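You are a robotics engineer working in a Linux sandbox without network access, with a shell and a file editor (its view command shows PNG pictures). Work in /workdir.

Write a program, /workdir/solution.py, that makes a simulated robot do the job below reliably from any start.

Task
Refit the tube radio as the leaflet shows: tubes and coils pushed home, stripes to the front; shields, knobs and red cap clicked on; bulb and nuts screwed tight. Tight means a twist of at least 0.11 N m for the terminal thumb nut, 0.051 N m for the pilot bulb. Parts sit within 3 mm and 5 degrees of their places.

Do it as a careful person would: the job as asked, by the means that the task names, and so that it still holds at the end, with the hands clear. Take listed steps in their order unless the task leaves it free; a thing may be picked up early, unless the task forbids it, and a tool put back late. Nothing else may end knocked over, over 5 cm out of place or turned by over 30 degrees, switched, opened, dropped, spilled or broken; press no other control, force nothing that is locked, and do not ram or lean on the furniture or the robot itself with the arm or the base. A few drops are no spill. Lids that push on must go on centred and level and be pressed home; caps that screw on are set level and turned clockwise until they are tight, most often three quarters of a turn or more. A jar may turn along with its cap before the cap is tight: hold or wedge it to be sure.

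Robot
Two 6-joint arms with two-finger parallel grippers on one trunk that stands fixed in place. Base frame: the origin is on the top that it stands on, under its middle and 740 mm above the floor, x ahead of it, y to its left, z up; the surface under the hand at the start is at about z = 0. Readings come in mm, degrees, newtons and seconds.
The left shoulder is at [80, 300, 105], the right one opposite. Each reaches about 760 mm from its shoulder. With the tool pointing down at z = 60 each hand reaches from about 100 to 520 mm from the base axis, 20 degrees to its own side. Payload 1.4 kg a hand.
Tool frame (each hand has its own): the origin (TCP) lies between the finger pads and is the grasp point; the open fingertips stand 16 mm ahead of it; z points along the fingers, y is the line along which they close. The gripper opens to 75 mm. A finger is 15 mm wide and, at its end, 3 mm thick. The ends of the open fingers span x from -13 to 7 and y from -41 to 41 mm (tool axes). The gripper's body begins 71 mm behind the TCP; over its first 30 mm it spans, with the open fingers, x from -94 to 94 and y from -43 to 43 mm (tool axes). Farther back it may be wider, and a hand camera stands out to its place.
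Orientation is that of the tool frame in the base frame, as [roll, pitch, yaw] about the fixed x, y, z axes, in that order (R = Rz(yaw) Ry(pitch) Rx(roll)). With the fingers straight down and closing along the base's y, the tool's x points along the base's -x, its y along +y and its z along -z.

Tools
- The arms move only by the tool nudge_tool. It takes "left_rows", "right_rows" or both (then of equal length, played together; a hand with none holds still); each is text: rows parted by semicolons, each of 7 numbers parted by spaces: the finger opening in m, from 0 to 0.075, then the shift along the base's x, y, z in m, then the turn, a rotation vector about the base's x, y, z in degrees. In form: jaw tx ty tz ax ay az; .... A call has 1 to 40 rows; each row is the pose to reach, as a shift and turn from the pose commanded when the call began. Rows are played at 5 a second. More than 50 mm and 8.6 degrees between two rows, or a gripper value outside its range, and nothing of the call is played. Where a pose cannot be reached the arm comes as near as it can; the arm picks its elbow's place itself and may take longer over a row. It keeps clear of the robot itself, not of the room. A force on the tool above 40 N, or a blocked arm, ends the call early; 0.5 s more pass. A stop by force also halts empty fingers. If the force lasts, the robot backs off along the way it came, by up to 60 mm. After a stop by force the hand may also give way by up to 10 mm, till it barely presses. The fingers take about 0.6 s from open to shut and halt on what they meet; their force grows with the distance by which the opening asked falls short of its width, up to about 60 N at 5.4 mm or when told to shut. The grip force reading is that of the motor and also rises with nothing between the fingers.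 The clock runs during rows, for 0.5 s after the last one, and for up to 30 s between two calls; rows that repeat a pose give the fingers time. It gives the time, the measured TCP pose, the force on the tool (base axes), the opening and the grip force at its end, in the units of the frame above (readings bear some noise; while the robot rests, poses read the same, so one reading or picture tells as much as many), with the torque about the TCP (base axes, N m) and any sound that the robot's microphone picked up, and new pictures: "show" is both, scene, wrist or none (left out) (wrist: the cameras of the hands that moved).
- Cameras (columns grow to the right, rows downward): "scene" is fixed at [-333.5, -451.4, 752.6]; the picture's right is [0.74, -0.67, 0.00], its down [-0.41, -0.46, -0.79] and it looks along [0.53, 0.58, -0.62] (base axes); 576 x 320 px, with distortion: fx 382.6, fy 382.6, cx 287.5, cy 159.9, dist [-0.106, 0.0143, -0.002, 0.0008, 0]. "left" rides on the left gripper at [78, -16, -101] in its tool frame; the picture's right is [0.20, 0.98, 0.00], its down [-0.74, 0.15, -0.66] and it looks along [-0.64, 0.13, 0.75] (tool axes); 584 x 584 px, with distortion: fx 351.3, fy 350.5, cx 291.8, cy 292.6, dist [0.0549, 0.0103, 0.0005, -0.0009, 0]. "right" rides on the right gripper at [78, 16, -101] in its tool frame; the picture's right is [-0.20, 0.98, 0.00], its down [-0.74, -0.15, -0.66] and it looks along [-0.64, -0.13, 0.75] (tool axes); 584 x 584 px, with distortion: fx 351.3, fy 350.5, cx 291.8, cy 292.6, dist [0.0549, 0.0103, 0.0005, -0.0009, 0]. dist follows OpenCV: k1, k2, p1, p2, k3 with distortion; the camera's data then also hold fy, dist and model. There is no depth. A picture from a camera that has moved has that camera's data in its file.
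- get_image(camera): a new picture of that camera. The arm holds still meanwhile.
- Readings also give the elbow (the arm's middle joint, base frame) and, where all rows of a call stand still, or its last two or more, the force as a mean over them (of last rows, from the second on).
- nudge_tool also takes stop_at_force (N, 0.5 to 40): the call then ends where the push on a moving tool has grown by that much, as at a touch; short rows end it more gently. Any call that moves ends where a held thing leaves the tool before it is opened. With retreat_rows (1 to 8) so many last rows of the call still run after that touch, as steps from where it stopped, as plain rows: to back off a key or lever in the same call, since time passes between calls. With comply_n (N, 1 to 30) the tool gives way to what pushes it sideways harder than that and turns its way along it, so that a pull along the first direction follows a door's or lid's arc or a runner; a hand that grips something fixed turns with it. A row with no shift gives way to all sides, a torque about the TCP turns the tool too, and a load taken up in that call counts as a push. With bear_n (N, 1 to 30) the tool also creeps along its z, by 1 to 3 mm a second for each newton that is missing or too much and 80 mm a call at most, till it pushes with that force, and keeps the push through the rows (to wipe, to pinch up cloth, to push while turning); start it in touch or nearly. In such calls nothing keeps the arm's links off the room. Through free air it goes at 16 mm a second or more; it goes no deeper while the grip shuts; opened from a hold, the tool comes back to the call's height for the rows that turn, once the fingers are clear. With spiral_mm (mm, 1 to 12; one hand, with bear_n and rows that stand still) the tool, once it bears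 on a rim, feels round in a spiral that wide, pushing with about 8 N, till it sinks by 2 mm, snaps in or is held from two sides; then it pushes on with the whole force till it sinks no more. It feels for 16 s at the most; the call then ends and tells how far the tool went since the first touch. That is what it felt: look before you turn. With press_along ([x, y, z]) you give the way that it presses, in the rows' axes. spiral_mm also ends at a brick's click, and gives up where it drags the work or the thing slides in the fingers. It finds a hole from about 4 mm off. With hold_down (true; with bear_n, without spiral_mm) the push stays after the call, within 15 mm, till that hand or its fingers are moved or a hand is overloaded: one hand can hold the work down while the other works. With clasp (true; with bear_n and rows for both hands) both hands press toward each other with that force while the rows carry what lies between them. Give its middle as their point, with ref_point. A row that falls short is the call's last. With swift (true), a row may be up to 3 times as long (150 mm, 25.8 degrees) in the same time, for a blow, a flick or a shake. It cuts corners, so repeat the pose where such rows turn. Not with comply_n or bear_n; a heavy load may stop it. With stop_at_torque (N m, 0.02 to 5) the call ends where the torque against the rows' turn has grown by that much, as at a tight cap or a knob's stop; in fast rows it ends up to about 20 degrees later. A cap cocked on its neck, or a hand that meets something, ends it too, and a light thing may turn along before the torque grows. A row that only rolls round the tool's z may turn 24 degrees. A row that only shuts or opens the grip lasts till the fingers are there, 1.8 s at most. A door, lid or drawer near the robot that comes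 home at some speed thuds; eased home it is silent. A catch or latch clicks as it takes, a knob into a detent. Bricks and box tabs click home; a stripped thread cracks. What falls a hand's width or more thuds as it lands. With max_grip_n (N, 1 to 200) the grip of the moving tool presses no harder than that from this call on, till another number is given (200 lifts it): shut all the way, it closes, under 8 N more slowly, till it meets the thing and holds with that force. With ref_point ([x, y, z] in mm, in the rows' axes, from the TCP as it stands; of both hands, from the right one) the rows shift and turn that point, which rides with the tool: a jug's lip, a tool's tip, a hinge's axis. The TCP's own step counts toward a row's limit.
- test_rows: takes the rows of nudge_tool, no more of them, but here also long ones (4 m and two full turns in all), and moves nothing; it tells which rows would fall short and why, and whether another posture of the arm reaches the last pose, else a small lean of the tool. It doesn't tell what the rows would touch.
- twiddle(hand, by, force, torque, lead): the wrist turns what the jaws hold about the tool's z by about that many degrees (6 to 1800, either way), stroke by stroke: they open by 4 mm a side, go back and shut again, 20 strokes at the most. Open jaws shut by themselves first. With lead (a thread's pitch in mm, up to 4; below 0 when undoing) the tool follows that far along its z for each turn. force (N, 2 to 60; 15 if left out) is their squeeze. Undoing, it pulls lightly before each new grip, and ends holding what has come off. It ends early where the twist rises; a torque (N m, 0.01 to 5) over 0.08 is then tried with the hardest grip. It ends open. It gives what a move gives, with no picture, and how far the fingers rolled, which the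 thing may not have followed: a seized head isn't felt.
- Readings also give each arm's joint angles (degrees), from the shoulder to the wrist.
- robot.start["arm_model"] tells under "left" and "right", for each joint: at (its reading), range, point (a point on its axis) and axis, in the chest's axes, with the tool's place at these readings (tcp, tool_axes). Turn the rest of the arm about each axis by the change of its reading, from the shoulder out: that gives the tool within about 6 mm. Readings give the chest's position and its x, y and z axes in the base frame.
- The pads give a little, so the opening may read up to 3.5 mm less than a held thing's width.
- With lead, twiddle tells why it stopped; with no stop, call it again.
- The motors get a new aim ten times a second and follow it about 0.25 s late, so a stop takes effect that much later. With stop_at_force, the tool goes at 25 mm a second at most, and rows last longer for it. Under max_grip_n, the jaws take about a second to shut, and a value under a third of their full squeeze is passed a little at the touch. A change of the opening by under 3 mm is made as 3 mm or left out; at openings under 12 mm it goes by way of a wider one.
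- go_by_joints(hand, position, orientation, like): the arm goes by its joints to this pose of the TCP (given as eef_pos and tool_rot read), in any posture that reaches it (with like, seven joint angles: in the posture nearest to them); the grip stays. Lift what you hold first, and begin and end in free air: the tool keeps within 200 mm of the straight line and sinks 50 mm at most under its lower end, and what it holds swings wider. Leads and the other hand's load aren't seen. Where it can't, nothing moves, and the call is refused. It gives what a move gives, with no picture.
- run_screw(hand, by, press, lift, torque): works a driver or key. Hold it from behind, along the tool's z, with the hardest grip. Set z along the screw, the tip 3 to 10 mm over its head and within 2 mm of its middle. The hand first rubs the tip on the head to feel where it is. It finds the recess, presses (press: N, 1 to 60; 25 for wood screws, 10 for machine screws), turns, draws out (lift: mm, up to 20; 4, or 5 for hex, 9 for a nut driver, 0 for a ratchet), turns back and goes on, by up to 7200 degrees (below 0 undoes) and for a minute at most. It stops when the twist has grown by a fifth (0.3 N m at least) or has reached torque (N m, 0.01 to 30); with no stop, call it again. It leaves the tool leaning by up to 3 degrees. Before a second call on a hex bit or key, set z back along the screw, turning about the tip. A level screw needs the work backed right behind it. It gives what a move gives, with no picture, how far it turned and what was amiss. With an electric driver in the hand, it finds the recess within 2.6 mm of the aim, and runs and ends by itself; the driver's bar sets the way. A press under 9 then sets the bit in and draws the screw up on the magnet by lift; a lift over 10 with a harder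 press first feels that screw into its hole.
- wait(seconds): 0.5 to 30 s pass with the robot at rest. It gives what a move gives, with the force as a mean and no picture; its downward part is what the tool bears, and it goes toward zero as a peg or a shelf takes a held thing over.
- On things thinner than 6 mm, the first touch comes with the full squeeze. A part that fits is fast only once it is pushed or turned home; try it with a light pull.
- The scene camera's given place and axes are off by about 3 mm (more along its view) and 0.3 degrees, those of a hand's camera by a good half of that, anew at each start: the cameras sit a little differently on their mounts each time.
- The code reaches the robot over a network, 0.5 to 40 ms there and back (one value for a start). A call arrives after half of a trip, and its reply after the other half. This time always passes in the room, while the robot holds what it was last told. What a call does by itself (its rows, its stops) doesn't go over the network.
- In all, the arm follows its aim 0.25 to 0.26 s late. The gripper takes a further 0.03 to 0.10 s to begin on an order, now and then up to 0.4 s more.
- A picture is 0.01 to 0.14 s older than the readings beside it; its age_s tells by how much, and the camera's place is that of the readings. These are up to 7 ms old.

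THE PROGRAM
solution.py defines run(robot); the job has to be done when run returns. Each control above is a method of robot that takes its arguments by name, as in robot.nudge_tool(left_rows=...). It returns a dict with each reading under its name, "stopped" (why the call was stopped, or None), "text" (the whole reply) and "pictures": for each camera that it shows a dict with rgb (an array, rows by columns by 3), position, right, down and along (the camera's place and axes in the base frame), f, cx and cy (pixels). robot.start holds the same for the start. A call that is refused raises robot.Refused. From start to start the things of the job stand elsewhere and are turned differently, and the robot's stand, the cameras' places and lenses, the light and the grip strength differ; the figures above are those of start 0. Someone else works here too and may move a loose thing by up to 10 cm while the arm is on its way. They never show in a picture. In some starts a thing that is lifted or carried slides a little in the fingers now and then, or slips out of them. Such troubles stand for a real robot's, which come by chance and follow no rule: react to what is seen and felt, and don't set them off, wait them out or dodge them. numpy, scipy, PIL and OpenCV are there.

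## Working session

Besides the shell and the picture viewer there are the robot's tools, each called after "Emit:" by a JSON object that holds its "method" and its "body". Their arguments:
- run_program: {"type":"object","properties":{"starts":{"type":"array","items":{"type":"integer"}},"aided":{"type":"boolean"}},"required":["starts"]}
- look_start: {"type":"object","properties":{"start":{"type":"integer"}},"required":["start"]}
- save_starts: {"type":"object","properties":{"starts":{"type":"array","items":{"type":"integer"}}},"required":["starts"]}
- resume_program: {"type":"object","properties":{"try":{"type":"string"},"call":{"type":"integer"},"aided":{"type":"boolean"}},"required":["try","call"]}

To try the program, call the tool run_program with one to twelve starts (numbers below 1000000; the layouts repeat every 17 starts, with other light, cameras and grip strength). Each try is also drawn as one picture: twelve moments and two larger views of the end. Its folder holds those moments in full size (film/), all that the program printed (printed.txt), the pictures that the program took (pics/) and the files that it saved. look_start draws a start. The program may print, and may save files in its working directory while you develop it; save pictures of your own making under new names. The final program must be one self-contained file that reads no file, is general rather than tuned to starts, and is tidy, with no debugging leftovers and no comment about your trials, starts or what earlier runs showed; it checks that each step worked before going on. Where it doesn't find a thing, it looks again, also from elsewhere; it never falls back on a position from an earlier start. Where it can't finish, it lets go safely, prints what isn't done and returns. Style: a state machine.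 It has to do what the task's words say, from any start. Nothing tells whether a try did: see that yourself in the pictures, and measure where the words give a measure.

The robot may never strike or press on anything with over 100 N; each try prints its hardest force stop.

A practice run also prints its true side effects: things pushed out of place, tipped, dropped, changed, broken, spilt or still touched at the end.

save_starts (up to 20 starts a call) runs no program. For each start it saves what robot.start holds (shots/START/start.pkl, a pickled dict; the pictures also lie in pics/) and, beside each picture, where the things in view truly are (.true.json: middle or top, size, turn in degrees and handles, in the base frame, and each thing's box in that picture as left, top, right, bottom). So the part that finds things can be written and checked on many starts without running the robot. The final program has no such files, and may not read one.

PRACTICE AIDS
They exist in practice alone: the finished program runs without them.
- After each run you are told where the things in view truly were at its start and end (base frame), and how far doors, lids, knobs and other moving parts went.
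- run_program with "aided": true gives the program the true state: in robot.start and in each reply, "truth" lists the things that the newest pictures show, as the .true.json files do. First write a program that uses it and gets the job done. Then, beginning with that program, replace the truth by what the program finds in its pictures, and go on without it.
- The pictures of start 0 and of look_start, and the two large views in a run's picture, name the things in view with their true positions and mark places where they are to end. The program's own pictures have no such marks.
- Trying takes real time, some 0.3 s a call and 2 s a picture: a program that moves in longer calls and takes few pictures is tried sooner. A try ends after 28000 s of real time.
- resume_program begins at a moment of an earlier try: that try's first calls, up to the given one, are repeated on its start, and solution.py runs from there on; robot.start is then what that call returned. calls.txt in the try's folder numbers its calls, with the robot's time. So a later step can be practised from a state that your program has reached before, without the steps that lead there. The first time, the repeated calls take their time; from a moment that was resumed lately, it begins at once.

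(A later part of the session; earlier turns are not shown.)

```bash
cd /workdir; cat src/65_bench*
```

```text
# --------------------------------------------------------------------------------- the bench

class Bench:
    """What is known about the things on the table, and the moves that serve to find it out."""

    def __init__(self, robot):
        self.arms = [Arm(robot, hand) for hand in SHOULDER]
        self.chassis, self.table, self.stand = None, None, pose()
        self.fixtures, self.holders, self.clutter, self.walls, self.unexplored = [], [], [], [], []
        self.parts, self.phantoms, self.views = [], [], []
        self.strays = set()  # kinds that may have fallen, any way up and also on the chassis

    def other(self, arm):
        return self.arms[arm is self.arms[0]]

    def blocks(self, arm=None, *without):
        """All that stands about; for an arm that moves, also the other arm and the unknown."""
        blocks = stand_blocks(self.stand) + self.fixtures + self.holders + self.clutter + self.walls
        if arm:
            blocks += self.other(arm).blocks() + self.unexplored
        return blocks + [part.block() for part in self.parts if part not in without]

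    def loose(self, kind=None):
        return [part for part in self.parts if not part.step and kind in (None, part.kind)]

    def missing(self):
        return Counter(kind for kind, _ in STEPS) - Counter(part.kind for part in self.parts)

    def bears(self, part):
        """Whether a part is far enough from the table's edges to rest there."""
        return np.min([part.middle[:2] - self.table[0], self.table[1] - part.middle[:2]]) > part.kind.radius / 2

    # Moving and looking.

    def in_the_open(self, arm, joints):
        return np.all(arm.room(joints, self.blocks(arm), arm.width) > (18, 14, 45), -1)

    def park(self, arm):
        if np.abs(arm.joints - arm.parked).max() > 5:
            arm.travel(arm.parked, self.blocks(arm))

    def go(self, arm, joints, *without):
        """Move one arm through the air, with the other out of its way."""
        self.park(self.other(arm))
        arm.travel(np.asarray(joints, float), self.blocks(arm, *without))

    def look_at(self, target, direction=UP, distances=(170, 210, 260, 330), part=None):
        """One more picture of a place, from near this direction and unlike the last one."""
        options = []
        for arm in self.arms:
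            joints, eyes = arm.outlooks(target, distances)
            joints, eyes = only((joints, eyes), self.in_the_open(arm, joints))
            rays = unit(eyes - target)
            solid = [block for block in self.blocks(arm, part) if block not in self.unexplored]
            costs = (angle_between(rays, unit(direction)) + length(eyes - target) / 5
                     + np.abs(joints - arm.joints).max(1) / 8)
            for point in target + ring(12, 0, np.arange(0, 360, 90)):
                costs += 25 * ~in_sight(point, eyes, solid)
            for view in self.views[-1:] if part else ():
                costs += 2 * np.maximum(35 - angle_between(rays, unit(view.eye - target)), 0)
            options += [(costs[i], arm, joints[i]) for i in np.argsort(costs)[:20:8]]
        for _, arm, joints in sorted(options, key=lambda option: option[0]):
            try:
                self.go(arm, joints)
            except Trouble as trouble:
                print(f'Looking from elsewhere, as {trouble}.')
                continue
            self.views.append(arm.look())
            return self.views[-1]
        return None

    # The survey.

    def find_radio(self):
        for arm in self.arms:
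            if arm.tool[2, 3] < 180:
                with suppress(NoWay):
                    arm.travel(np.minimum(arm.joints - (0, 14, 4, 0, 0, 0), JOINT_HIGH), self.blocks(arm))
            self.park(arm)
        for posture in ((-22, 9, -7), (-30, 6, -7), (-26, 14, -20)):
            for arm in self.arms:
                for swing in (25, -17, -60):
                    self.go(arm, (arm.side * swing, *posture, 0, 0))
                    self.views.append(arm.look())
                arm.gains = white_balance([view.rgb for view in self.views[-3:]])
                for view in self.views[-3:]:
                    view.classify(arm.gains)
            self.chassis = find_chassis(self.views)
            if self.chassis is not None:
                leaflet = self.chassis @ pose((130, 0, -PLATE_HEIGHT), rot(1, 25))
                self.fixtures = [*chassis_blocks(self.chassis), Block(leaflet, (0, -340, 0), (100, 340, 300))]
                self.unexplored = unknown_blocks(self.chassis)
                self.measure_table(-130)
                return
        raise Trouble('the radio is not to be seen')

    def measure_table(self, margin):
        """Keep the arms over the table, and park them as far outward as it allows."""
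        for view in self.views:
            view.place()
        self.table = find_table(self.views)
        self.walls = table_walls(self.table, margin)
        for arm in self.arms:
            postures = np.array([arm.raised([arm.side * swing, 0, 0, 0, 0, 0]) for swing in range(0, 61, 5)])
            arm.parked = postures[max(0, np.sum(arm.room(postures, self.walls, 75)[:, 0] > 18) - 1)]

    def calibrate(self, arm, wanted=12):
        """Look at the plate from the postures that tell most about the arm."""
        outlooks = [arm.outlooks(placed(self.chassis, (10, y, 0)), (200, 270)) for y in (-70, 0, 70)]
        joints, eyes = joined(outlooks)
        joints = np.random.default_rng(0).permutation(joints[eyes[:, 2] > 190])[:2000]
        joints = joints[self.in_the_open(arm, joints)][:300]
        for _ in range(2 * wanted):
            if len(arm.model.sightings) >= wanted or not len(joints):
                break
            gain = np.linalg.slogdet(arm.model.doubt(joints))[1]
            if not arm.model.sightings:
                gain = -(arm.model.tool(joints) @ arm.model.mount())[:, 2, 2] * 5
            best = joints[np.argmax(gain - np.abs(joints - arm.joints).max(1) / 150)]
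            joints = joints[length(joints - best) > 25]
            with suppress(NoWay):
                self.go(arm, best)
                self.views.append(arm.look())
                learn_from_plate(self.views[-1], self.chassis, self.fixtures[1:])
        if len(arm.model.sightings) < 4:
            raise Trouble(f'the {arm.hand} camera cannot make out the plate')

    def explore(self):
        """Look over all the table within reach, and find what stands and lies on it."""
        self.unexplored = unknown_blocks(self.chassis)
        self.parts = [part for part in self.parts if part.step]
        for arm in self.arms[::-1]:
            for radius, swings in ((470, (-45, -17, 12, 40, 68)), (230, (90, 45, 0, -45, -85))):
                for target in SHOULDER[arm.hand] * (1, 1, 0) + ring(radius, 55, np.multiply(swings, arm.side)):
                    if gaps_at(target, self.walls) > -100:
                        self.look_at(target, UP, (240, 290))
        self.measure_table(25)
        shift = np.mean([arm.model.values[:3] for arm in self.arms], 0) * (0.6, 1, 0)
        self.stand = find_mast(self.views, pose(shift), self.fixtures)
        self.holders = find_holders(self.views, self.table)
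        for holder in self.holders:
            for side in (-1, 1):
                self.look_at(holder.frame[:3, 3] + 25 * UP, np.array([-1, 0.6 * side, 1]))
        self.holders = [fit_holder(self.views, holder, self.fixtures) for holder in self.holders]
        filled = [Block(holder.frame, -holder.half, holder.half + 100 * UP) for holder in self.holders]
        self.clutter += find_clutter(self.views, self.table, self.blocks() + filled)
        self.take_stock()
        self.unexplored = []

    # The parts.

    def take_stock(self, place=(0, 0), radius=np.inf, hunches=()):
        """Bring the list of parts in line with what the pictures show round a place."""
        blocks, known = self.blocks(None, *self.loose()), list(hunches)
        for part in self.loose():
            views = best_views(self.views, part.middle, part.kind.radius, self.blocks(None, part))
            near = length(part.middle[:2] - place[:2]) < radius
            if not (near and views) or likeness(part.kind, part.frame[None], views)[0] > 0.1:
                known.append(part)
        self.parts = [part for part in self.parts if part.step]
        grid = table_grid(self.table, 4, place, radius)
        tall, others = ([kind for kind in self.missing() if bool(kind.pins) is pins] for pins in (True, False))
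        spots = covered_spots(self.views, grid, self.holders, 7)
        known += sightings(tall, self.views, spots, blocks)
        blocks += {tuple(part.middle // 15): part.block() for part in known
                   if part.kind.pins and part.sureness > 0.5}.values()
        known += sightings(others, self.views, spots, blocks)
        for height in (30, SHIELD.height) * (SHIELD in others):
            known += sightings([SHIELD], self.views, covered_spots(self.views, grid, self.holders, height), blocks)
        plate = np.where(self.fixtures[0].distance(grid + UP)[..., None] < 0, grid + PLATE_HEIGHT * UP, np.nan)
        known += [part for part in sightings(self.strays & set(self.missing()), self.views, plate, blocks)
                  if part.sureness > 0.33]
        for surplus, least in ((False, 0.27), (True, 0.38)):
            for part in sorted(filter(self.bears, known), key=lambda part: -part.sureness):
                rivals = self.parts + [other for other in self.phantoms if part.sureness < other.sureness + 0.1]
                allowance = usualness(part.kind, part.frame) if part.kind in self.strays else 1
                if part.sureness > least * allowance and (surplus or self.missing()[part.kind]):
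                    if not any(part.overlaps(other) for other in rivals):
                        self.parts.append(part)

    def seek(self, kinds, places, looks):
        """Look wherever the table has not been seen bare, near these places first."""
        for holder in self.holders:
            if any(self.missing()[kind] and kind.pins for kind in set(kinds) - self.strays):
                self.look_at(holder.frame[:3, 3] + 25 * UP, np.array([-0.5, 0, 1]), (260, 330))
                self.take_stock(holder.frame[:3, 3], 130)
        grid, tried = table_grid(self.table, 6), []
        reach = np.min([length((grid - shoulder)[..., :2]) for shoulder in SHOULDER.values()], 0)
        away = np.min([length((grid - place)[..., :2]) for place in places], 0)
        while len(tried) < looks and any(self.missing()[kind] for kind in kinds):
            bare = colour_share(self.views, grid + 5 * UP, bits('table')) > 0.4
            depth = ndimage.distance_transform_edt(np.pad(
                ~bare & (reach < 680) & (gaps_at(grid + 9 * UP, self.blocks() + tried) > 3), 1))[1:-1, 1:-1] * 6
            if not depth.any():
                break
            wide = depth >= min(depth.max(), 10)
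            spot = grid[wide][np.argmax((3 * np.minimum(depth, 60) - away)[wide])]
            tried.append(column(pose(spot), 45, 0, 20))
            if self.look_at(spot + 10 * UP, UP, (240, 290, 360)):
                self.take_stock(spot, 170)
        return not any(self.missing()[kind] for kind in kinds)

    def inspect(self, part, trusted):
        """What close pictures show in place of a loose part; None if it is not of its kind."""
        kind, self.views = part.kind, []
        side = -part.frame[:3, 2 if part.lying else 0]
        target = part.middle if part.lying or not kind.stripe else placed(part.frame, 18 * UP)
        for direction in (side + 0.7 * UP, side + 3 * UP, 0.9 * UP - side)[:2 + (kind is SHIELD and part.lying)]:
            self.look_at(target, direction, part=part)
        self.parts.remove(part)
        before, hunches = list(self.parts), list(refined(part, self.views, self.blocks()))
        self.take_stock(part.middle, 20 + kind.radius, hunches)
        if trusted and not any(part.overlaps(other) for other in self.parts):
            self.parts.append(max(hunches, key=lambda hunch: hunch.sureness, default=part))
        if not (trusted or part.handled or kind in self.strays or kind.pins or kind is SHIELD):
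            self.parts = [other for other in self.parts if other in before or other.sureness > 0.35]
        found = [new for new in self.loose(kind) if new not in before]
        return min(found, key=lambda new: length(new.middle - part.middle), default=None)

    def seek_stripe(self, part):
        """Look round a part till its stripe shows, as far as the arms can."""
        for looks_left in (2, 1, 0):
            part.frame, part.stripe_seen = find_stripe(part.kind, part.frame, self.views, self.blocks(None, part))
            if part.stripe_seen or not looks_left:
                return
            self.look_at(placed(part.frame, 10 * UP), 0.6 * UP - part.frame[:3, 0], part=part)

    def as_seen(self, view, frame):
        """Where a frame on the chassis is to the arm that took this picture."""
        plate = match_plate(view, self.chassis, self.blocks())
        return view.camera @ inverse(plate.frame) @ frame if plate.share > 0.5 else frame

    def gauge(self, part, home, view):
        """How far a part stands out of its place; None if the picture does not show it there."""
        home = self.as_seen(view, home)
        blocks = [block for block in self.blocks() if length((block.frame - home)[:2, 3]) > 8]
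        spread = on_table(0.4, 0, 2, 0.5)
        matches = [match_part(part.kind, shifted(home, height * UP), [view], spread, (5, 3, 2), blocks)
                   for height in np.arange(0, part.kind.gap, 3)]
        best = max(matches, key=lambda match: match.share)
        shows = best.share > 0.3 and likeness(part.kind, best.frame[None], [view])[0] > 0.12
        return best.frame[2, 3] - home[2, 3] if shows else None
```

```bash
cd /workdir; cat src/60_arm* src/35_room* src/42_plate*
```

```text
# -------------------------------------------------------------------------------------- arms

class Trouble(Exception):
    """A step did not work out."""


class NoWay(Trouble):
    """An arm has no free way to its goal, and has not moved."""


def eased(count):
    """Shares of a move, row by row, for a move of so many rows at full speed."""
    speeds = np.r_[0.35, 0.7, np.ones(max(0, int(np.ceil(count - 2.3)))), 0.75, 0.4, 0.1, 0]
    speeds = speeds if count > 1 else np.array([0.6, 0.4])
    return np.cumsum(speeds) / speeds.sum()


def line(start, end, speed):
    """The rows of a straight move at about so many mm a second."""
    twist = twist_between(start, end)
    count = int(max(length(twist[:3]) * 5 / speed, length(twist[3:]) / 4)) + 2
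    return [twisted(start, twist * np.sin(angle) ** 2) for angle in np.linspace(0, np.pi / 2, count + 1)[1:]]


class Arm:
    """Moves one hand in true coordinates and keeps track of the pose that was commanded."""
    BACKLASH = 0.11
    RAISED = np.array([-20.0, -4, -8, 0])  # shoulder, elbow, wrist and lean, clear of the table
    DETOURS = np.pad([(-7, 0), (0, -10), (-15, 0), (-5, -20), (-28, 3), (-12, -32)], ((0, 0), (1, 3)))

    def __init__(self, robot, hand):
        self.robot, self.hand = robot, hand
        self.side = np.sign(SHOULDER[hand][1])
        self.swing, self.heard = 0.0, ''
        self.note(robot.start)
        self.aim, self.aim_weight, self.jaw = self.read_pose, 10, min(self.width, 75.0)
        camera = camera_pose(robot.start['pictures'][hand])
        self.model = Calibration(hand, inverse(self.read_pose) @ camera)
        self.trim, self.gains = np.zeros(3), np.ones(3)
        self.load, self.parked = np.zeros((0, 4)), self.raised(self.joints)

    def note(self, reply):
        def reading(name):
            return np.array(reply[f'{self.hand}_{name}'])
        self.reply = reply
        self.heard += reply.get('heard') or ''
        axes = Rotation.from_euler('xyz', reading('tool_rot'), degrees=True).as_matrix()
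        self.read_pose = pose(reading('eef_pos'), axes)
        self.force, self.torque = reading('ft_force'), reading('ft_torque')
        self.width = float(reading('width'))
        self.joints = backward(self.hand, self.read_pose)
        self.joints[0] += np.clip(self.swing - self.joints[0], -self.BACKLASH, self.BACKLASH)
        self.swing = self.joints[0]

    @property
    def tool(self):
        return self.model.tool(self.joints)

    # What the arm would touch.

    def spheres(self, joints, hand):
        tool, links = self.model.links(joints)
        limbs = [moved_spheres(links[i], spheres) for i, spheres in LINK_SPHERES.items()]
        return np.concatenate([moved_spheres(tool, hand), *limbs], -2)

    def leeway(self, joints, hand):
        """About how much nearer to itself the robot would let the hand come."""
        tool, origins, frames = chain(self.hand, joints)
        spheres = moved_spheres(tool, hand)
        local = (spheres[..., :3] - origins[1][..., None, :]) @ frames[1]
        share = np.clip(local[..., 2:] / LINKS[1, 2], 0, 1)
        upper = length(local - share * LINKS[1] - (1 - share) * (17, 0, 0))
        upper -= hand[:, 3] + np.where(hand[:, 0] > 60, 32, 45)
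        return np.minimum(clearance(spheres, keep_out(self.hand)), upper.min(-1))

    def room(self, joints, blocks, jaw, load=np.zeros((0, 4))):
        """Clearance from the blocks, leeway toward the robot, and height over the table."""
        hand = hand_spheres(self.hand, round(jaw))
        spheres = self.spheres(joints, np.r_[hand, load])
        height = (spheres[..., 2] - spheres[..., 3]).min(-1)
        return np.stack([clearance(spheres, blocks), self.leeway(joints, hand), height], -1)

    def blocks(self):
        """The room that the arm takes when it is parked."""
        limbs = self.spheres(self.parked, self.load)
        return [Block(self.model.tool(self.parked), (-100, -62, -215), (102, 62, 16)),
                *(column(pose(sphere[:3]), sphere[3], -sphere[3], sphere[3]) for sphere in limbs)]

    def raised(self, joints):
        return np.r_[joints[0], self.RAISED, joints[5]]

    def route(self, goal, blocks):
        """A short way through the air to the goal, as joint waypoints."""
        if joint_room(goal) < -1:
            raise NoWay('the pose is out of reach')
        ends = np.array([self.joints, goal])
        jaw = self.width if len(self.load) else max(self.jaw, self.width)
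        rooms = self.room(ends, blocks, jaw, self.load) - (2, 6, 2)
        tips = forward(self.hand, ends)[:, :3, 3]

        def free(joints):
            away = length(forward(self.hand, joints)[:, None, :3, 3] - tips)
            wanted = np.min(rooms + away[..., None] * (0.1, 0.1, 0.2), 1)
            return np.all(self.room(joints, blocks, jaw, self.load) >= np.minimum(wanted, (16, 12, 52)), -1)

        @lru_cache(None)
        def passable(a, b):
            count = 3 + int(np.max(np.abs(nodes[a] - nodes[b]) / [2, 2, 2, 3, 3, 6]))
            return free(np.linspace(nodes[a], nodes[b], count)).all()

        scatter = np.random.default_rng(0).normal((0, -12, -5, 0, 0, 0), (10, 14, 16, 20, 12, 15), (120, 6))
        nodes = np.r_[ends, [self.raised(end) for end in ends],
                      (np.r_[self.DETOURS, scatter][:, None] + ends).reshape(-1, 6)]
        nodes[2:] = np.clip(nodes[2:], JOINT_LOW + 2, JOINT_HIGH - 2)
        nodes = nodes[free(nodes)][:60]
        costs = np.max(np.abs(nodes[:, None] - nodes) * [1, 1.5, 1.5, 1, 1, 0.6], -1)
        costs += length(nodes[:, None] - nodes) / 4 + 10
        refusals = 0
        while refusals < 6:
            before = dijkstra(costs, indices=0, return_predecessors=True)[1]
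            if before[1] < 0:
                break
            way = [1]
            while way[0]:
                way.insert(0, before[way[0]])
            blocked = next((leg for leg in zip(way, way[1:]) if not passable(*leg)), None)
            if blocked is None:
                leg = self.refused_leg(nodes[way])
                if leg is None:
                    return nodes[way[1:]]
                blocked, refusals = (way[leg], way[leg + 1]), refusals + 1
            costs[blocked] = np.inf
        raise NoWay('there is no free way for the arm')

    def refused_leg(self, waypoints):
        """The first leg of a way on which the robot says that it would fall short."""
        count = 40 // (len(waypoints) - 1)
        path = np.concatenate([np.linspace(a, b, count + 1)[1:] for a, b in zip(waypoints, waypoints[1:])])
        short = self.falls_short(forward(self.hand, path)) & (np.abs(path - self.joints).max(1) > 3)
        return np.argmax(short) // count if short.any() else None

    def falls_short(self, aims, jaw=None):
        """Which of these commanded poses the robot says it would not reach."""
        text = self.robot.test_rows(**self.rows(aims, jaw))['text']
        rows = ''.join(re.findall(r'fall short: row ([\d, ]+)', text))
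        return np.isin(np.arange(len(aims)) + 1, [int(row) for row in re.findall(r'\d+', rows)])

    def would_refuse(self, aims, jaw):
        """The same for commanded poses that the arm would come to through the air."""
        first = backward(self.hand, aims[0])
        way = [self.joints, self.raised(self.joints), self.raised(first), first]
        path = np.concatenate([np.linspace(a, b, 10)[1:] for a, b in zip(way, way[1:])])
        return self.falls_short([*forward(self.hand, path), *aims], jaw)[len(path):]

    # Moves.

    def rows(self, aims, jaw=None):
        rows = twist_between(self.aim, np.array(aims)) / [1000, 1000, 1000, 1, 1, 1]
        for before, turn in zip(rows[:, 3:], rows[1:, 3:]):
            turn -= 360 * unit(turn) * (length(turn - before) > 180)
        text = ';'.join(' '.join(f'{v:.5f}' for v in ((jaw or self.jaw) / 1000, *row)) for row in rows)
        return {self.hand + '_rows': text}

    def send(self, aims, **options):
        """Play commanded poses as far as they are in reach; gives the reason if the robot stopped."""
        for first in range(0, len(aims), 40):
            batch = aims[first:first + 40]
            reached = len(np.trim_zeros(~self.falls_short(batch), 'b'))
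            played = batch[:reached] or [self.aim]
            self.note(self.robot.nudge_tool(**self.rows(played), **options))
            self.aim = played[-1]
            if self.reply['stopped'] or 'out of reach' in self.reply['text']:
                self.aim, self.aim_weight = self.read_pose, 0
                return self.reply['stopped'] or ''
            if reached < len(batch):
                break
        return ''

    def play(self, aims, **options):
        reason = self.send(aims, **options)
        if reason:
            raise Trouble(reason)

    def hang_free(self):
        """A stop leaves the commanded pose in doubt; readings in free air tell it again."""
        self.aim_weight += 1
        self.aim = twisted(self.aim, twist_between(self.aim, self.read_pose) / self.aim_weight)

    def travel(self, goal, blocks):
        """Go through free air to these joint angles."""
        limits = (40, 8.4) if len(self.load) else (50, 13)
        aims, here = [], backward(self.hand, self.aim)
        for end in self.route(goal, blocks):
            path = np.linspace(here, end, 40)
            poses = forward(self.hand, path)
            steps = length(twist_between(poses[:-1], poses[1:]).reshape(-1, 2, 3))
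            rows = np.r_[0, np.cumsum(np.max(steps / limits, -1) + 1e-9)]
            shares = np.interp(eased(rows[-1]), rows / rows[-1], np.linspace(0, 1, 40))
            aims += list(forward(self.hand, here + np.outer(shares, end - here)))
            here = end
        self.trim = np.zeros(3)
        self.play(aims, swift=not len(self.load))
        self.hang_free()
        if length((self.aim - aims[-1])[:3, 3]) > 25:
            raise Trouble('the arm fell short of its goal')

    def aim_for(self, tool, force=(0, 0, 0), point=None):
        """The command under which the soft arm stands at this pose and exerts this force."""
        joints = self.model.joints(shifted(tool, self.trim))
        if not np.isfinite(joints).all():
            raise Trouble('the pose is out of reach')
        point = tool[:3, 3] if point is None else point
        return forward(self.hand, joints + joint_torques(self.hand, joints, force, point) / STIFFNESS)

    def lifted(self, height):
        """The tool's pose this much higher; leaning a little, or lower, where the joints need it."""
        across = ring(1, 0, self.joints[0] + 90)
        tools = np.array([twisted(self.tool, np.r_[share * height * UP, lean * across])
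                          for share in (1, 0.8, 0.6, 0.3, 0) for lean in (0, 3, -3, 6, -6, 10, -10)])
        return tools[np.argmax(joint_room(self.model.joints(shifted(tools, self.trim))) > 0)]

    def glide(self, tool, speed=60, force=(0, 0, 0), point=None):
        self.play(line(self.aim, self.aim_for(tool, force, point), speed))

    def settle(self, tool, point=(0, 0, 0), within=0.7, tries=6):
        """Come down on a pose the same way till the lag of a point on the hand is trimmed out."""
        run_up = ring(3, 13, self.joints[0] + 90)
        for attempt in range(tries):
            above, aim = self.aim_for(shifted(tool, run_up)), self.aim_for(tool)
            way = line(self.aim, above, 90) + [above] + line(above, aim, 30)
            self.play(line(self.aim, aim, 30) if self.falls_short(way[:40]).any() else way)
            miss = placed(tool, point) - placed(self.tool, point)
            if length(miss * [1, 1, 0.3]) < within or length(miss) > 25:
                break
            self.trim = np.clip(self.trim + miss / (1 + attempt / 3), (-10, -10, -5), (10, 10, 16))
        return miss

    def set_jaw(self, opening, **options):
        self.jaw = float(np.clip(opening, 0, 75))
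        self.send([self.aim] * 2, **options)

    # Looking.

    def look(self):
        self.send([self.aim], show='wrist')
        return View(self.reply['pictures'][self.hand], self.model, self.joints, self.width, self.gains)

    def outlooks(self, target, distances, ray=(0, -0.28, 1)):
        """Joint angles that put the target on a ray of the camera, and the camera's places."""
        pitch, lean, roll = np.mgrid[-66:11:11, -48:49:12, -108:109:18].reshape(3, -1)
        swing = rot(2, heading(target - SHOULDER[self.hand]))
        axes = swing @ rot(1, pitch) @ rot(0, lean) @ rot(2, roll) @ FINGERS_DOWN
        seen = placed(self.model.mount(), np.outer(distances, unit(np.array(ray, float))))
        tools = np.concatenate([pose(target - axes @ point, axes) for point in seen])
        joints = self.model.joints(tools)
        good = joint_room(joints) > 1
        return joints[good], (tools[good] @ self.model.mount())[:, :3, 3]
# --------------------------------------------------------------------------------- obstacles

ROOMY = 25.0  # a clearance beyond which nothing is gained


class Block:
    """A box between two corners of a frame, its upright edges rounded."""

    def __init__(self, frame, low, high, rounding=0.0):
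        self.frame = frame @ pose(np.add(low, high) / 2)
        self.half, self.rounding = np.subtract(high, low) / 2, rounding
        self.span = np.abs(self.frame[:3, :3]) @ self.half

    def distance(self, points):
        def corner(a, b):
            return np.hypot(np.maximum(a, 0), np.maximum(b, 0)) + np.minimum(np.maximum(a, b), 0)
        local = np.abs((points - self.frame[:3, 3]) @ self.frame[:3, :3]) - self.half
        x, y, z = np.moveaxis(local, -1, 0)
        return corner(corner(x + self.rounding, y + self.rounding) - self.rounding, z)


def column(frame, radius, low, high):
    return Block(frame, (-radius, -radius, low), (radius, radius, high), radius)


def clearance(spheres, blocks, enough=ROOMY):
    """The least gap to the blocks for each set of spheres (..., spheres, x y z radius)."""
    flat = spheres.reshape(-1, 4)
    gaps = np.full(len(flat), enough)
    low, high = (flat[:, :3].T - flat[:, 3] - enough).copy(), (flat[:, :3].T + flat[:, 3] + enough).copy()
    lowest, highest = low.min(1, initial=np.inf), high.max(1, initial=-np.inf)
    for block in blocks:
        first, last = block.frame[:3, 3] - block.span, block.frame[:3, 3] + block.span
        if (lowest < last).all() and (highest > first).all():
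            near = np.flatnonzero(((low < last[:, None]) & (high > first[:, None])).all(0))
            gaps[near] = np.minimum(gaps[near], block.distance(flat[near, :3]) - flat[near, 3])
    return gaps.reshape(spheres.shape[:-1]).min(-1)


def gaps_at(points, blocks, enough=ROOMY):
    return clearance(np.insert(points, 3, 0, -1)[..., None, :], blocks, enough)


def moved_spheres(frames, spheres):
    spheres = np.asarray(spheres, float)
    centres = spheres[:, :3] @ np.swapaxes(frames[..., :3, :3], -1, -2) + frames[..., None, :3, 3]
    return np.concatenate([centres, np.broadcast_to(spheres[:, 3:], centres.shape[:-1] + (1,))], -1)


def finger_section(depth):
    """Back edge, front edge and thickness of a finger at some z of the tool."""
    return np.interp(depth, [-52, -38, -22, 15.5], [-92, -60, -40, -7]), 7.0, 6.9 - depth / 4


@lru_cache(None)
def hand_spheres(hand, jaw):
    spheres = []
    for depth in (13.8, 9, 3, -4, -13, -24, -37, -53):
        back, front, thick = finger_section(depth)
        count = 2 + int((front - back - thick) / max(14, 1.1 * thick))
        spheres += [(x, side * (jaw + thick) / 2, depth, thick / 2) for side in (-1, 1)
                    for x in np.linspace(back + thick / 2, front - thick / 2 + 0.5, count)]
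    spheres += [(x, y, -80, 17) for x in (-82, -56, -30, -4) for y in (-30, 0, 30)]
    spheres += [(-44, 0, z, 35) for z in (-110, -145, -180)] + [(-82, 0, -104, 19)]
    camera = np.array([83, -17.5 if hand == 'left' else 17.5, -107, 18])
    spheres += [camera, *np.linspace((-15, 0, -122, 13), camera * [1, 1, 1, 0.6], 5)[1:4]]
    return np.array(spheres, float)


LINK_SPHERES = {1: [(0, 0, z, 38) for z in (120, 170, 215, 264)],
                2: [(x, 0, 58, 38) for x in (55, 105, 155, 200, 245)],
                3: [(48, 0, -28, 36), (68, 0, -74, 38)]}


def stand_blocks(frame):
    """The mast of the fixed camera and the feet of the arms."""
    blocks = [column(frame, 51, 0, 52), Block(frame, (-36, -36, 0), (36, 36, 80)),
              column(frame, 28, 0, 115), column(frame @ pose((0, 0, 90), rot(1, -21)), 26, 0, 600)]
    for foot in frame @ pose([shoulder * (1, 1, 0) for shoulder in SHOULDER.values()]):
        blocks += [column(foot, 56, 0, 140), Block(foot, (-42, -106, 0), (42, 106, 18))]
    return blocks


@lru_cache(None)
def keep_out(hand):
    """Roughly where the robot will not take a hand, going by its own readings."""
    blocks = [column(pose(), 60, 0, 92), column(pose((0, 0, 90), rot(1, -21)), 38, 0, 600)]
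    for name, shoulder in SHOULDER.items():
        foot, more = pose(shoulder * (1, 1, 0)), 20 * (name != hand)
        half = np.array([39, 116, 59]) + more
        blocks += [column(foot, 54 + more, 0, 105 + 2 * more), Block(foot, -half, half)]
    return blocks


def chassis_blocks(frame):
    blocks = [Block(frame, (-107, -180, -PLATE_HEIGHT), (103, 180, 0)),
              Block(frame, (38, -163, 0), (94, -87, 57))]
    for kind, place in STEPS:
        if kind.post:
            blocks.append(column(frame @ pose((*place, 0)), kind.post, 0, kind.entry))
    return blocks


def unknown_blocks(chassis):
    """The room to keep out of before the things on the table are known."""
    return [Block(pose(), (-200, -1100, 0), (900, 1100, 100)), Block(pose(), (480, -1100, 0), (900, 1100, 180)),
            Block(chassis, (-600, 190, 0), (600, 1400, 75)), Block(chassis, (-600, -1400, 0), (600, -190, 75))]
# ------------------------------------------------------------------ the print on the chassis

DISCS = (('red', -4, 140), ('dark', -4, 70), ('yellow', -4, 0), ('dark', -4, -70),
         ('blue', -4, -140), ('brown', 64, 130), ('brown', 64, 55), ('white', 64, -25))


@lru_cache(None)
def plate_contour():
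    contours = []
    for colour, x, y in DISCS:
        if colour != 'dark':
            contours.append(circle(21.3, 0, colour, 'grey', 60, (x, y)))
        arrow = np.array([(x - 22.2, y, 0), (x - 28.2, y + 3.5, 0), (x - 28.2, y - 3.5, 0)])
        contours += [stroke(a, b, a + b - 2 * arrow.mean(0), 'white', 'grey', 3)
                     for a, b in zip(arrow, np.roll(arrow, 1, 0))]
    return joined(contours)


def plate_score(views, frames):
    """How well the coloured discs are where these frames of the chassis would have them."""
    spots = np.concatenate([ring(13, 0, np.arange(0, 360, 90)) + (x, y, 0) for _, x, y in DISCS])
    colours = np.repeat([bits(colour) for colour, _, _ in DISCS], 4)
    points = spots @ np.swapaxes(frames[:, :3, :3], 1, 2) + frames[:, None, :3, 3]
    return sum(np.maximum(agreement(view, points, colours), -0.3).mean(1) for view in views)


def find_chassis(views):
    x, y, yaw = np.mgrid[180:520:12, -500:500:12, -24:25:8].reshape(3, -1)
    frames = pose(np.c_[x, y, np.full(len(x), PLATE_HEIGHT)], rot(2, yaw))
    scores = np.max([plate_score([view], frames) for view in views], 0) - np.abs(yaw) / 100
    return frames[np.argmax(scores)] if scores.max() > 0.25 else None


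def match_plate(view, chassis, blocks):
    """Where the camera must be, to judge by the plate's print."""
    spread = np.linalg.cholesky(view.model.doubt(view.joints))
    plate = inverse(view.camera) @ chassis
    contour = plate_contour()
    points, tangents, outward, *colours = only(
        contour, in_sight(placed(chassis, contour[0]), view.eye, blocks))
    contour = (placed(plate, points), tangents @ plate[:3, :3].T, outward @ plate[:3, :3].T, *colours)
    start, reaches = np.zeros(6), (5, 3, 2)
    if length(length(spread) * [1, 1, 1, 4, 4, 4]) > 2.5:
        rough = search(lambda frames: plate_score([view], frames @ plate), view.camera, spread, 5, 1500)
        start, reaches = twist_between(view.camera, rough), (20, 12, 8) + reaches
    match = match_edges([view], lambda *_: contour, view.camera, spread * 3, reaches, start=start)
    match.frame = view.camera @ inverse(match.frame) @ view.camera
    return match


def learn_from_plate(view, chassis, blocks):
    """Improve an arm's calibration by one picture of the plate, if enough of it shows."""
    match = match_plate(view, chassis, blocks)
    if match.found > 60 and match.share > 0.6:
        view.model.learn(view.joints, match.frame, match.covariance)
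        view.place()


def find_table(views):
    """The least x and y, and the greatest, of the green table."""
    x, y = np.arange(-200, 1200, 10), np.arange(-1400, 1400, 10)
    spots = np.stack(np.broadcast_arrays(x[:, None], y, 0), -1)
    green = sum(np.maximum(agreement(view, spots, bits('table')), -0.5) for view in views) > 0
    green = ndimage.label(ndimage.binary_opening(green, np.ones((3, 3))))[0]
    sizes = np.bincount(green.ravel())
    green = (green > 0) & (sizes[green] > 250)
    (front, back), (right, left) = x[green.sum(1) > 8][[0, -1]], y[green.sum(0) > 8][[0, -1]]
    return np.array([(min(front, -30), min(right, -395)), (back, max(left, 395))])


def table_walls(table, margin):
    """Blocks that begin a margin beyond the table, and one behind the robot."""
    (front, right), (back, left) = table
    return [Block(pose(), (back + margin, -2000, -500), (2000, 2000, 1500)),
            Block(pose(), (120, max(left + margin, 420), -500), (2000, 2000, 1500)),
            Block(pose(), (120, -2000, -500), (2000, min(right - margin, -420), 1500)),
            Block(pose(), (-2000, -2000, -500), (front - 35, 2000, 200))]
```

```bash
cd /workdir; cat src/80_handling*
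```

```text
# ---------------------------------------------------------------------------------- handling

class Grip:
    """One part in one hand, from the approach to the release."""

    def __init__(self, bench, part, move):
        self.bench, self.part, self.kind = bench, part, part.kind
        self.move, self.arm = move, move.arm
        self.origin = self.target = part.frame
        self.anchor = self.hold = move.hold  # anchor: as it was taken, or last slipped or touched
        self.depth_doubt = 3.0               # how far it may be off along the camera's sight
        self.missed = False                  # whether the hand did not find it
        self.setbacks = 0
        self.by_ends = abs(move.hold[2, 1]) > 0.9
        self.span = self.kind.length if self.by_ends else 2 * self.kind.radius
        self.arm.heard = ''

    @property
    def frame(self):
        """Where the held part is."""
        return self.arm.tool @ inverse(self.hold)

    @property
    def height(self):
        return self.frame[2, 3] - self.target[2, 3]

    @property
    def holding(self):
        return self.arm.jaw == 0 and self.arm.width > 0.8 * self.kind.radius

    @property
    def clicked(self):
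        return 'snap' in self.arm.heard or 'click' in self.arm.heard

    def over(self, height):
        """The tool's pose with the part this high over its target."""
        return shifted(self.target, height * UP) @ self.hold

    def hover(self, rise=0.0):
        return hovering(self.over(0), self.kind.extent(self.target)[1] + rise)

    # Picking up.

    def refit(self, spread, reaches, stripe):
        """Correct the place of the part at rest by a picture from this hand; gives its sureness."""
        part, view = self.part, self.arm.look()
        blocks = self.bench.blocks(None, part)
        match = match_part(self.kind, part.frame, [view], spread, reaches, blocks)
        part.frame = match.frame
        if stripe and self.kind.stripe and not part.step:
            self.bench.views.append(view)
            frame, shows = find_stripe(self.kind, part.frame, self.bench.views, blocks)
            if shows or not part.stripe_seen:
                part.frame, part.stripe_seen = frame, shows
        self.origin = self.target = part.frame
        return max(sureness(self.kind, part.frame, [view], blocks), 0.38 * match.share)

    def approach(self):
        """Hover over the part; False if it lies otherwise than planned."""
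        arm, planned = self.arm, self.target
        arm.jaw = self.move.opening
        self.bench.go(arm, arm.model.joints(self.hover()))
        sure = self.refit(on_table(2.5, 2 * self.part.lying, 0.6), (12, 8, 4, 2), not self.by_ends)
        if sure < (0.1 if self.part.step else 0.17):
            self.missed = True
            raise Trouble(f'the {self.kind.name} does not show under the hand')
        change = twist_between(planned, self.target)
        return length(change[:3]) < 6 and length(change[3:]) < 10

    def take(self):
        arm = self.arm
        arm.trim = np.maximum(self.hover()[2, 3] - arm.tool[2, 3], 0) * UP
        arm.settle(self.hover(-10), tries=1)
        if length(arm.settle(self.over(0))) > 3:
            raise Trouble(f'the fingers do not get round the {self.kind.name}')
        self.refit(on_table(1.5, 2 * self.part.lying, 0.5), (6, 3, 2), self.move.to_socket)
        self.close()

    def close(self):
        """Shut the fingers, which draws the part to their middle and squares it."""
        arm = self.arm
        pinch = pose(self.hold[2, 3] * UP)
        held = inverse(arm.tool) @ self.target @ pinch
        arm.set_jaw(0, max_grip_n=200)
        self.part.handled = True
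        if not 0.6 * self.span < arm.width < self.span + 3:
            arm.set_jaw(self.move.opening)
            self.missed = True
            raise Trouble(f'the fingers missed the {self.kind.name}')
        square = np.cross(held[:3, 2], unit(held[:3, 2] * ((0, 1, 0) if self.by_ends else (1, 0, 1))))
        square = unit(square) * np.degrees(np.arcsin(length(square)))
        self.anchor = self.hold = pinch @ inverse(twisted(held, np.r_[0, -held[1, 3], 0, square]))
        if self.part.lying:
            self.origin = self.target = self.frame
        arm.heard = ''

    def lift(self):
        self.arm.load = moved_spheres(inverse(self.hold), self.kind.spheres())
        self.arm.glide(self.over(15), 30)
        self.arm.glide(self.hover())
        self.measure(self.arm.look())

    def rake(self):
        """Shove the part toward the move's goal with the shut fingertips."""
        arm, way = self.arm, (self.move.goal - self.origin)[:3, 3]
        arm.set_jaw(0)
        self.bench.go(arm, arm.model.joints(self.hover()))
        self.refit(on_table(1, 1), (5, 3, 2), False)
        arm.settle(self.over(6), tries=3)
        arm.glide(self.over(0), 20)
        self.part.handled = True
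        self.part.frame = self.origin = self.target = shifted(self.target, way)
        arm.glide(self.over(0), 15)
        self.rise()

    def sight_axes(self, point):
        """The tool's axes, turned about its y till z runs from the camera to a point of the part."""
        x, _, z = placed(inverse(self.hold), point) - self.arm.model.mount()[:3, 3]
        return self.arm.tool[:3, :3] @ rot(1, np.degrees(np.arctan2(x, z)))

    def play_in_fingers(self, slide, swing):
        """The spread of a part that may slide and swing between the pads."""
        axes = self.sight_axes(self.kind.middle)
        shifts, turns = axes * (slide, 0.5, min(slide, self.depth_doubt)), axes * (0.6, swing, 0.6)
        lever = placed(self.frame, self.kind.middle) - self.arm.tool[:3, 3]
        return np.block([[shifts, np.radians(np.cross(turns.T, lever).T)], [np.zeros((3, 3)), turns]])

    def measure(self, view):
        """Find how the part sits in the fingers."""
        kind, tool = self.kind, self.arm.tool
        if not self.holding:
            raise Trouble(f'the {kind.name} has slipped out of the fingers')
        blocks = self.bench.blocks(None, self.part)
        frame = tool @ inverse(self.anchor)
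        match = match_part(kind, frame, [view], self.play_in_fingers(0.7, 1.5), (6, 4, 2), blocks)
        wide = self.play_in_fingers(4, 8)
        slipped = max((match_part(kind, frame, [view], wide, (10, 6, 3, 2), blocks, wide[:, ::2] @ slip)
                       for slip in itertools.product((-1.2, 0, 1.2), repeat=3)), key=lambda other: other.found)
        if slipped.found > 1.25 * match.found + 3 and slipped.share > match.share + 0.185:
            match, self.anchor = slipped, inverse(slipped.frame) @ tool
        frame = match.frame
        if kind.stripe and self.move.to_socket:
            turned_frame, shows = find_stripe(kind, frame, [view], blocks)
            if shows:
                self.anchor = inverse(turned_frame) @ frame @ self.anchor
                self.origin[:] = self.origin @ inverse(frame) @ turned_frame
                frame, self.part.stripe_seen = turned_frame, True
        self.hold, self.part.frame = inverse(frame) @ tool, frame
        self.arm.load = moved_spheres(inverse(self.hold), kind.spheres())
        return match

    # Carrying and setting down.

    def carry(self, target, rise=0.0):
        arm, kind = self.arm, self.kind
        cost = access_costs(arm, (target @ self.hold)[None], kind.extent(target)[1] + rise, self.span + 12,
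                            self.bench.blocks(arm, self.part), 3)
        if target is not self.origin and not np.isfinite(cost[0]):
            raise Trouble(f'the {kind.name} sits awkwardly in the fingers')
        self.target = target
        self.bench.go(arm, arm.model.joints(self.hover(rise)), self.part)

    def line_up(self, height, within=0.45):
        return self.arm.settle(self.over(height), placed(inverse(self.hold), -self.kind.pins * UP), within)

    def set_down(self):
        self.measure(self.arm.look())
        over_holder = gaps_at(self.target[:3, 3], self.bench.holders) < 3
        self.line_up(5 + self.kind.pins * over_holder, 0.8)
        self.arm.glide(self.over(-3), 15)

    def rise(self, rise=0.0):
        """Go straight up if the hand is down at its target."""
        tool, hover = self.arm.tool, self.hover(rise)
        if length((tool - hover)[:2, 3]) < 50 and tool[2, 3] < hover[2, 3] - 3:
            self.arm.glide(self.arm.lifted((hover - tool)[2, 3]))
            self.arm.hang_free()

    def release(self):
        arm = self.arm
        if self.holding:
            with suppress(Trouble):
                arm.glide(arm.tool)
            self.part.frame = self.target
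        arm.set_jaw(self.move.opening if self.target is self.origin else self.span + 12)
        arm.load = arm.load[:0]
        self.rise()

    def abandon(self):
        """Lower what is still in the hand till it rests on something, and let go."""
        if self.holding:
            lowest = self.kind.extent(self.frame)[0]
            self.arm.send(line(self.arm.aim, shifted(self.arm.aim, -lowest * UP), 40), stop_at_force=12)
            self.target = self.frame
            self.release()

    # Fitting.

    def sight(self, home):
        """Measure the part and the plate in one picture."""
        view = self.arm.look()
        self.measure(view)
        self.target = self.bench.as_seen(view, home)

    def feel(self, reach, force):
        """Stir the part's foot on its socket in a widening spiral."""
        offsets = ring(np.linspace(0, reach, 9 * reach + 10), 0, 40 * np.arange(9 * reach + 10))
        drags = 0.12 * offsets + 0.25 * force * offsets / np.maximum(length(offsets), 1.5)[:, None]
        tool, foot = self.over(self.height - 3), placed(self.frame, -self.kind.pins * UP)
        self.arm.play([self.arm.aim_for(shifted(tool, offset), drag - force * UP, foot)
                       for offset, drag in zip(offsets, drags)])

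    def push(self, force):
        self.arm.glide(self.over(self.height), 20, -force * UP, self.frame[:3, 3])

    def ease(self):
        """Take the load off, so that the arm reads true."""
        for force in (3, 1):
            self.push(force)

    def started(self, give=0.0):
        """Whether the part has sunk into its socket by more than the arm's give."""
        gap, aside = self.kind.gap, length((self.frame - self.target)[:2, 3])
        return self.clicked or self.height < gap - max(2.8, 0.28 * gap) - give and aside < 3.5 + give

    def touched(self, missed):
        """Correct the hold by the height at which the part stands on its socket. If it has missed
        the hole, it was most likely misjudged along the camera's sight."""
        ray = self.sight_axes((0, 0, 0))[:, 2]
        way = UP + 8 * missed * ray * ray[2]
        if length((self.frame - self.target)[:2, 3]) < 6:
            shift = way * np.clip(self.kind.gap - self.height, -5, 5) / (way[2] + 0.2)
            self.anchor = self.hold = inverse(shifted(self.frame, shift)) @ self.arm.tool
            self.depth_doubt = 0.4

    def insert(self, home):
        """Get the part started in its socket; a touch beside the hole shows how high the rim is."""
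        kind, arm, gap = self.kind, self.arm, self.kind.gap
        self.sight(home)
        if kind.stripe and not self.part.stripe_seen:
            raise Trouble(f'the stripe of the {kind.name} does not show')
        if self.height > kind.clear - kind.seat > gap:
            self.line_up(kind.clear - kind.seat + 5, 1)
        arm.heard, give = '', 0.05 + 1.2 * flex(arm.hand, self.over(gap), home[:3, 3])
        attempts = [(1, 0, 0), (0, 0, 0), (0, 2, 1), (0, 3, 3), (0, 2, 5), (-1, 0, 0), (0, 4, 2), (0, 3, 6), (0, 6, 4)]
        for aside, reach, weight in attempts[kind is not BULB:]:
            counts = not (aside and kind is BULB)
            arm.glide(self.over(gap + 12))
            self.sight(shifted(home, (aside * (7 if kind is BULB else 4), 0, 0)))
            if length(self.line_up(gap + 3, 1.25 if aside else 0.45)) > 10:
                break
            arm.glide(self.over(gap - 4), 20)
            if reach:
                self.feel(reach, weight)
            for force in (5,) if aside else (5, 8, 11, 14):
                self.push(force)
                if counts and self.started(0.5 + give * force):
                    return
            self.ease()
            if counts and self.started(abs(aside)):
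                return
            if self.height > gap + 8:
                break
            self.touched(not aside)
        raise Trouble(f'the {kind.name} does not go into its place')

    def press(self):
        """Push harder and harder till the part clicks; whether it did."""
        for force in range(8, 37, 4):
            self.push(force)
            if self.clicked:
                break
        self.ease()
        return self.clicked

    def furthest_turn(self, way):
        """How far the hand can turn about the part from where it is."""
        arm, turns = self.arm, way * np.arange(8, 241, 8)
        joints = arm.model.joints(self.target @ pose(axes=rot(2, turns)) @ self.hold)
        joints = joints[np.logical_and.accumulate(joint_room(joints) > 3)]
        if not len(joints):
            return 0
        free = arm.room(joints, self.bench.blocks(arm, self.part), self.kind.opening)[:, 0] > 3
        free &= ~arm.falls_short(forward(arm.hand, joints), self.kind.opening)
        return way * 8 * np.logical_and.accumulate(free).sum()

    def screw(self):
        """Turn the part clockwise, stroke by stroke; whether it got tight."""
        kind, arm, level, stops = self.kind, self.arm, self.height, 0
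        height, depth = kind.grips[0]
        self.hold = pose((height + depth) * UP, rot(2, heading(-self.hold[:3, 0])) @ FINGERS_DOWN)
        least, most = self.furthest_turn(-1), self.furthest_turn(1)

        def turn():
            middle = (least + most) / 2
            return middle + wrapped(heading((self.frame @ inverse(self.target))[:3, 0]) - middle)

        def tools(turns):
            return shifted(self.target, level * UP) @ pose(axes=rot(2, turns)) @ self.hold

        def stroke_to(end, step, force):
            turns = np.linspace(turn(), end, int(abs(end - turn()) / step) + 2)[1:]
            return [arm.aim_for(tool, -force * UP) for tool in tools(turns)]

        for _ in range(6 + 4000 // max(most - least, 60)):
            arm.set_jaw(kind.opening)
            arm.play(stroke_to(most, 18, 0), swift=True)
            arm.settle(tools(most), within=0.9, tries=3)
            seen = match_part(kind, shifted(self.target, level * UP), [arm.look()], on_table(0.3, 0, 2), (8, 4, 2))
            level = np.clip(seen.frame[2, 3] - self.target[2, 3], -0.5, kind.gap)
            arm.set_jaw(0, max_grip_n=round(4000 * kind.twist / kind.radius))
            if not self.holding:
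                raise Trouble(f'the {kind.name} is no longer between the fingers')
            reason = arm.send(stroke_to(least, 4 if stops else 7, 3), stop_at_torque=1.5 * kind.twist)
            stops = stops + 1 if 'torque' in reason and most - turn() < 35 else 0
            if stops == 2:
                return True
        return False
```

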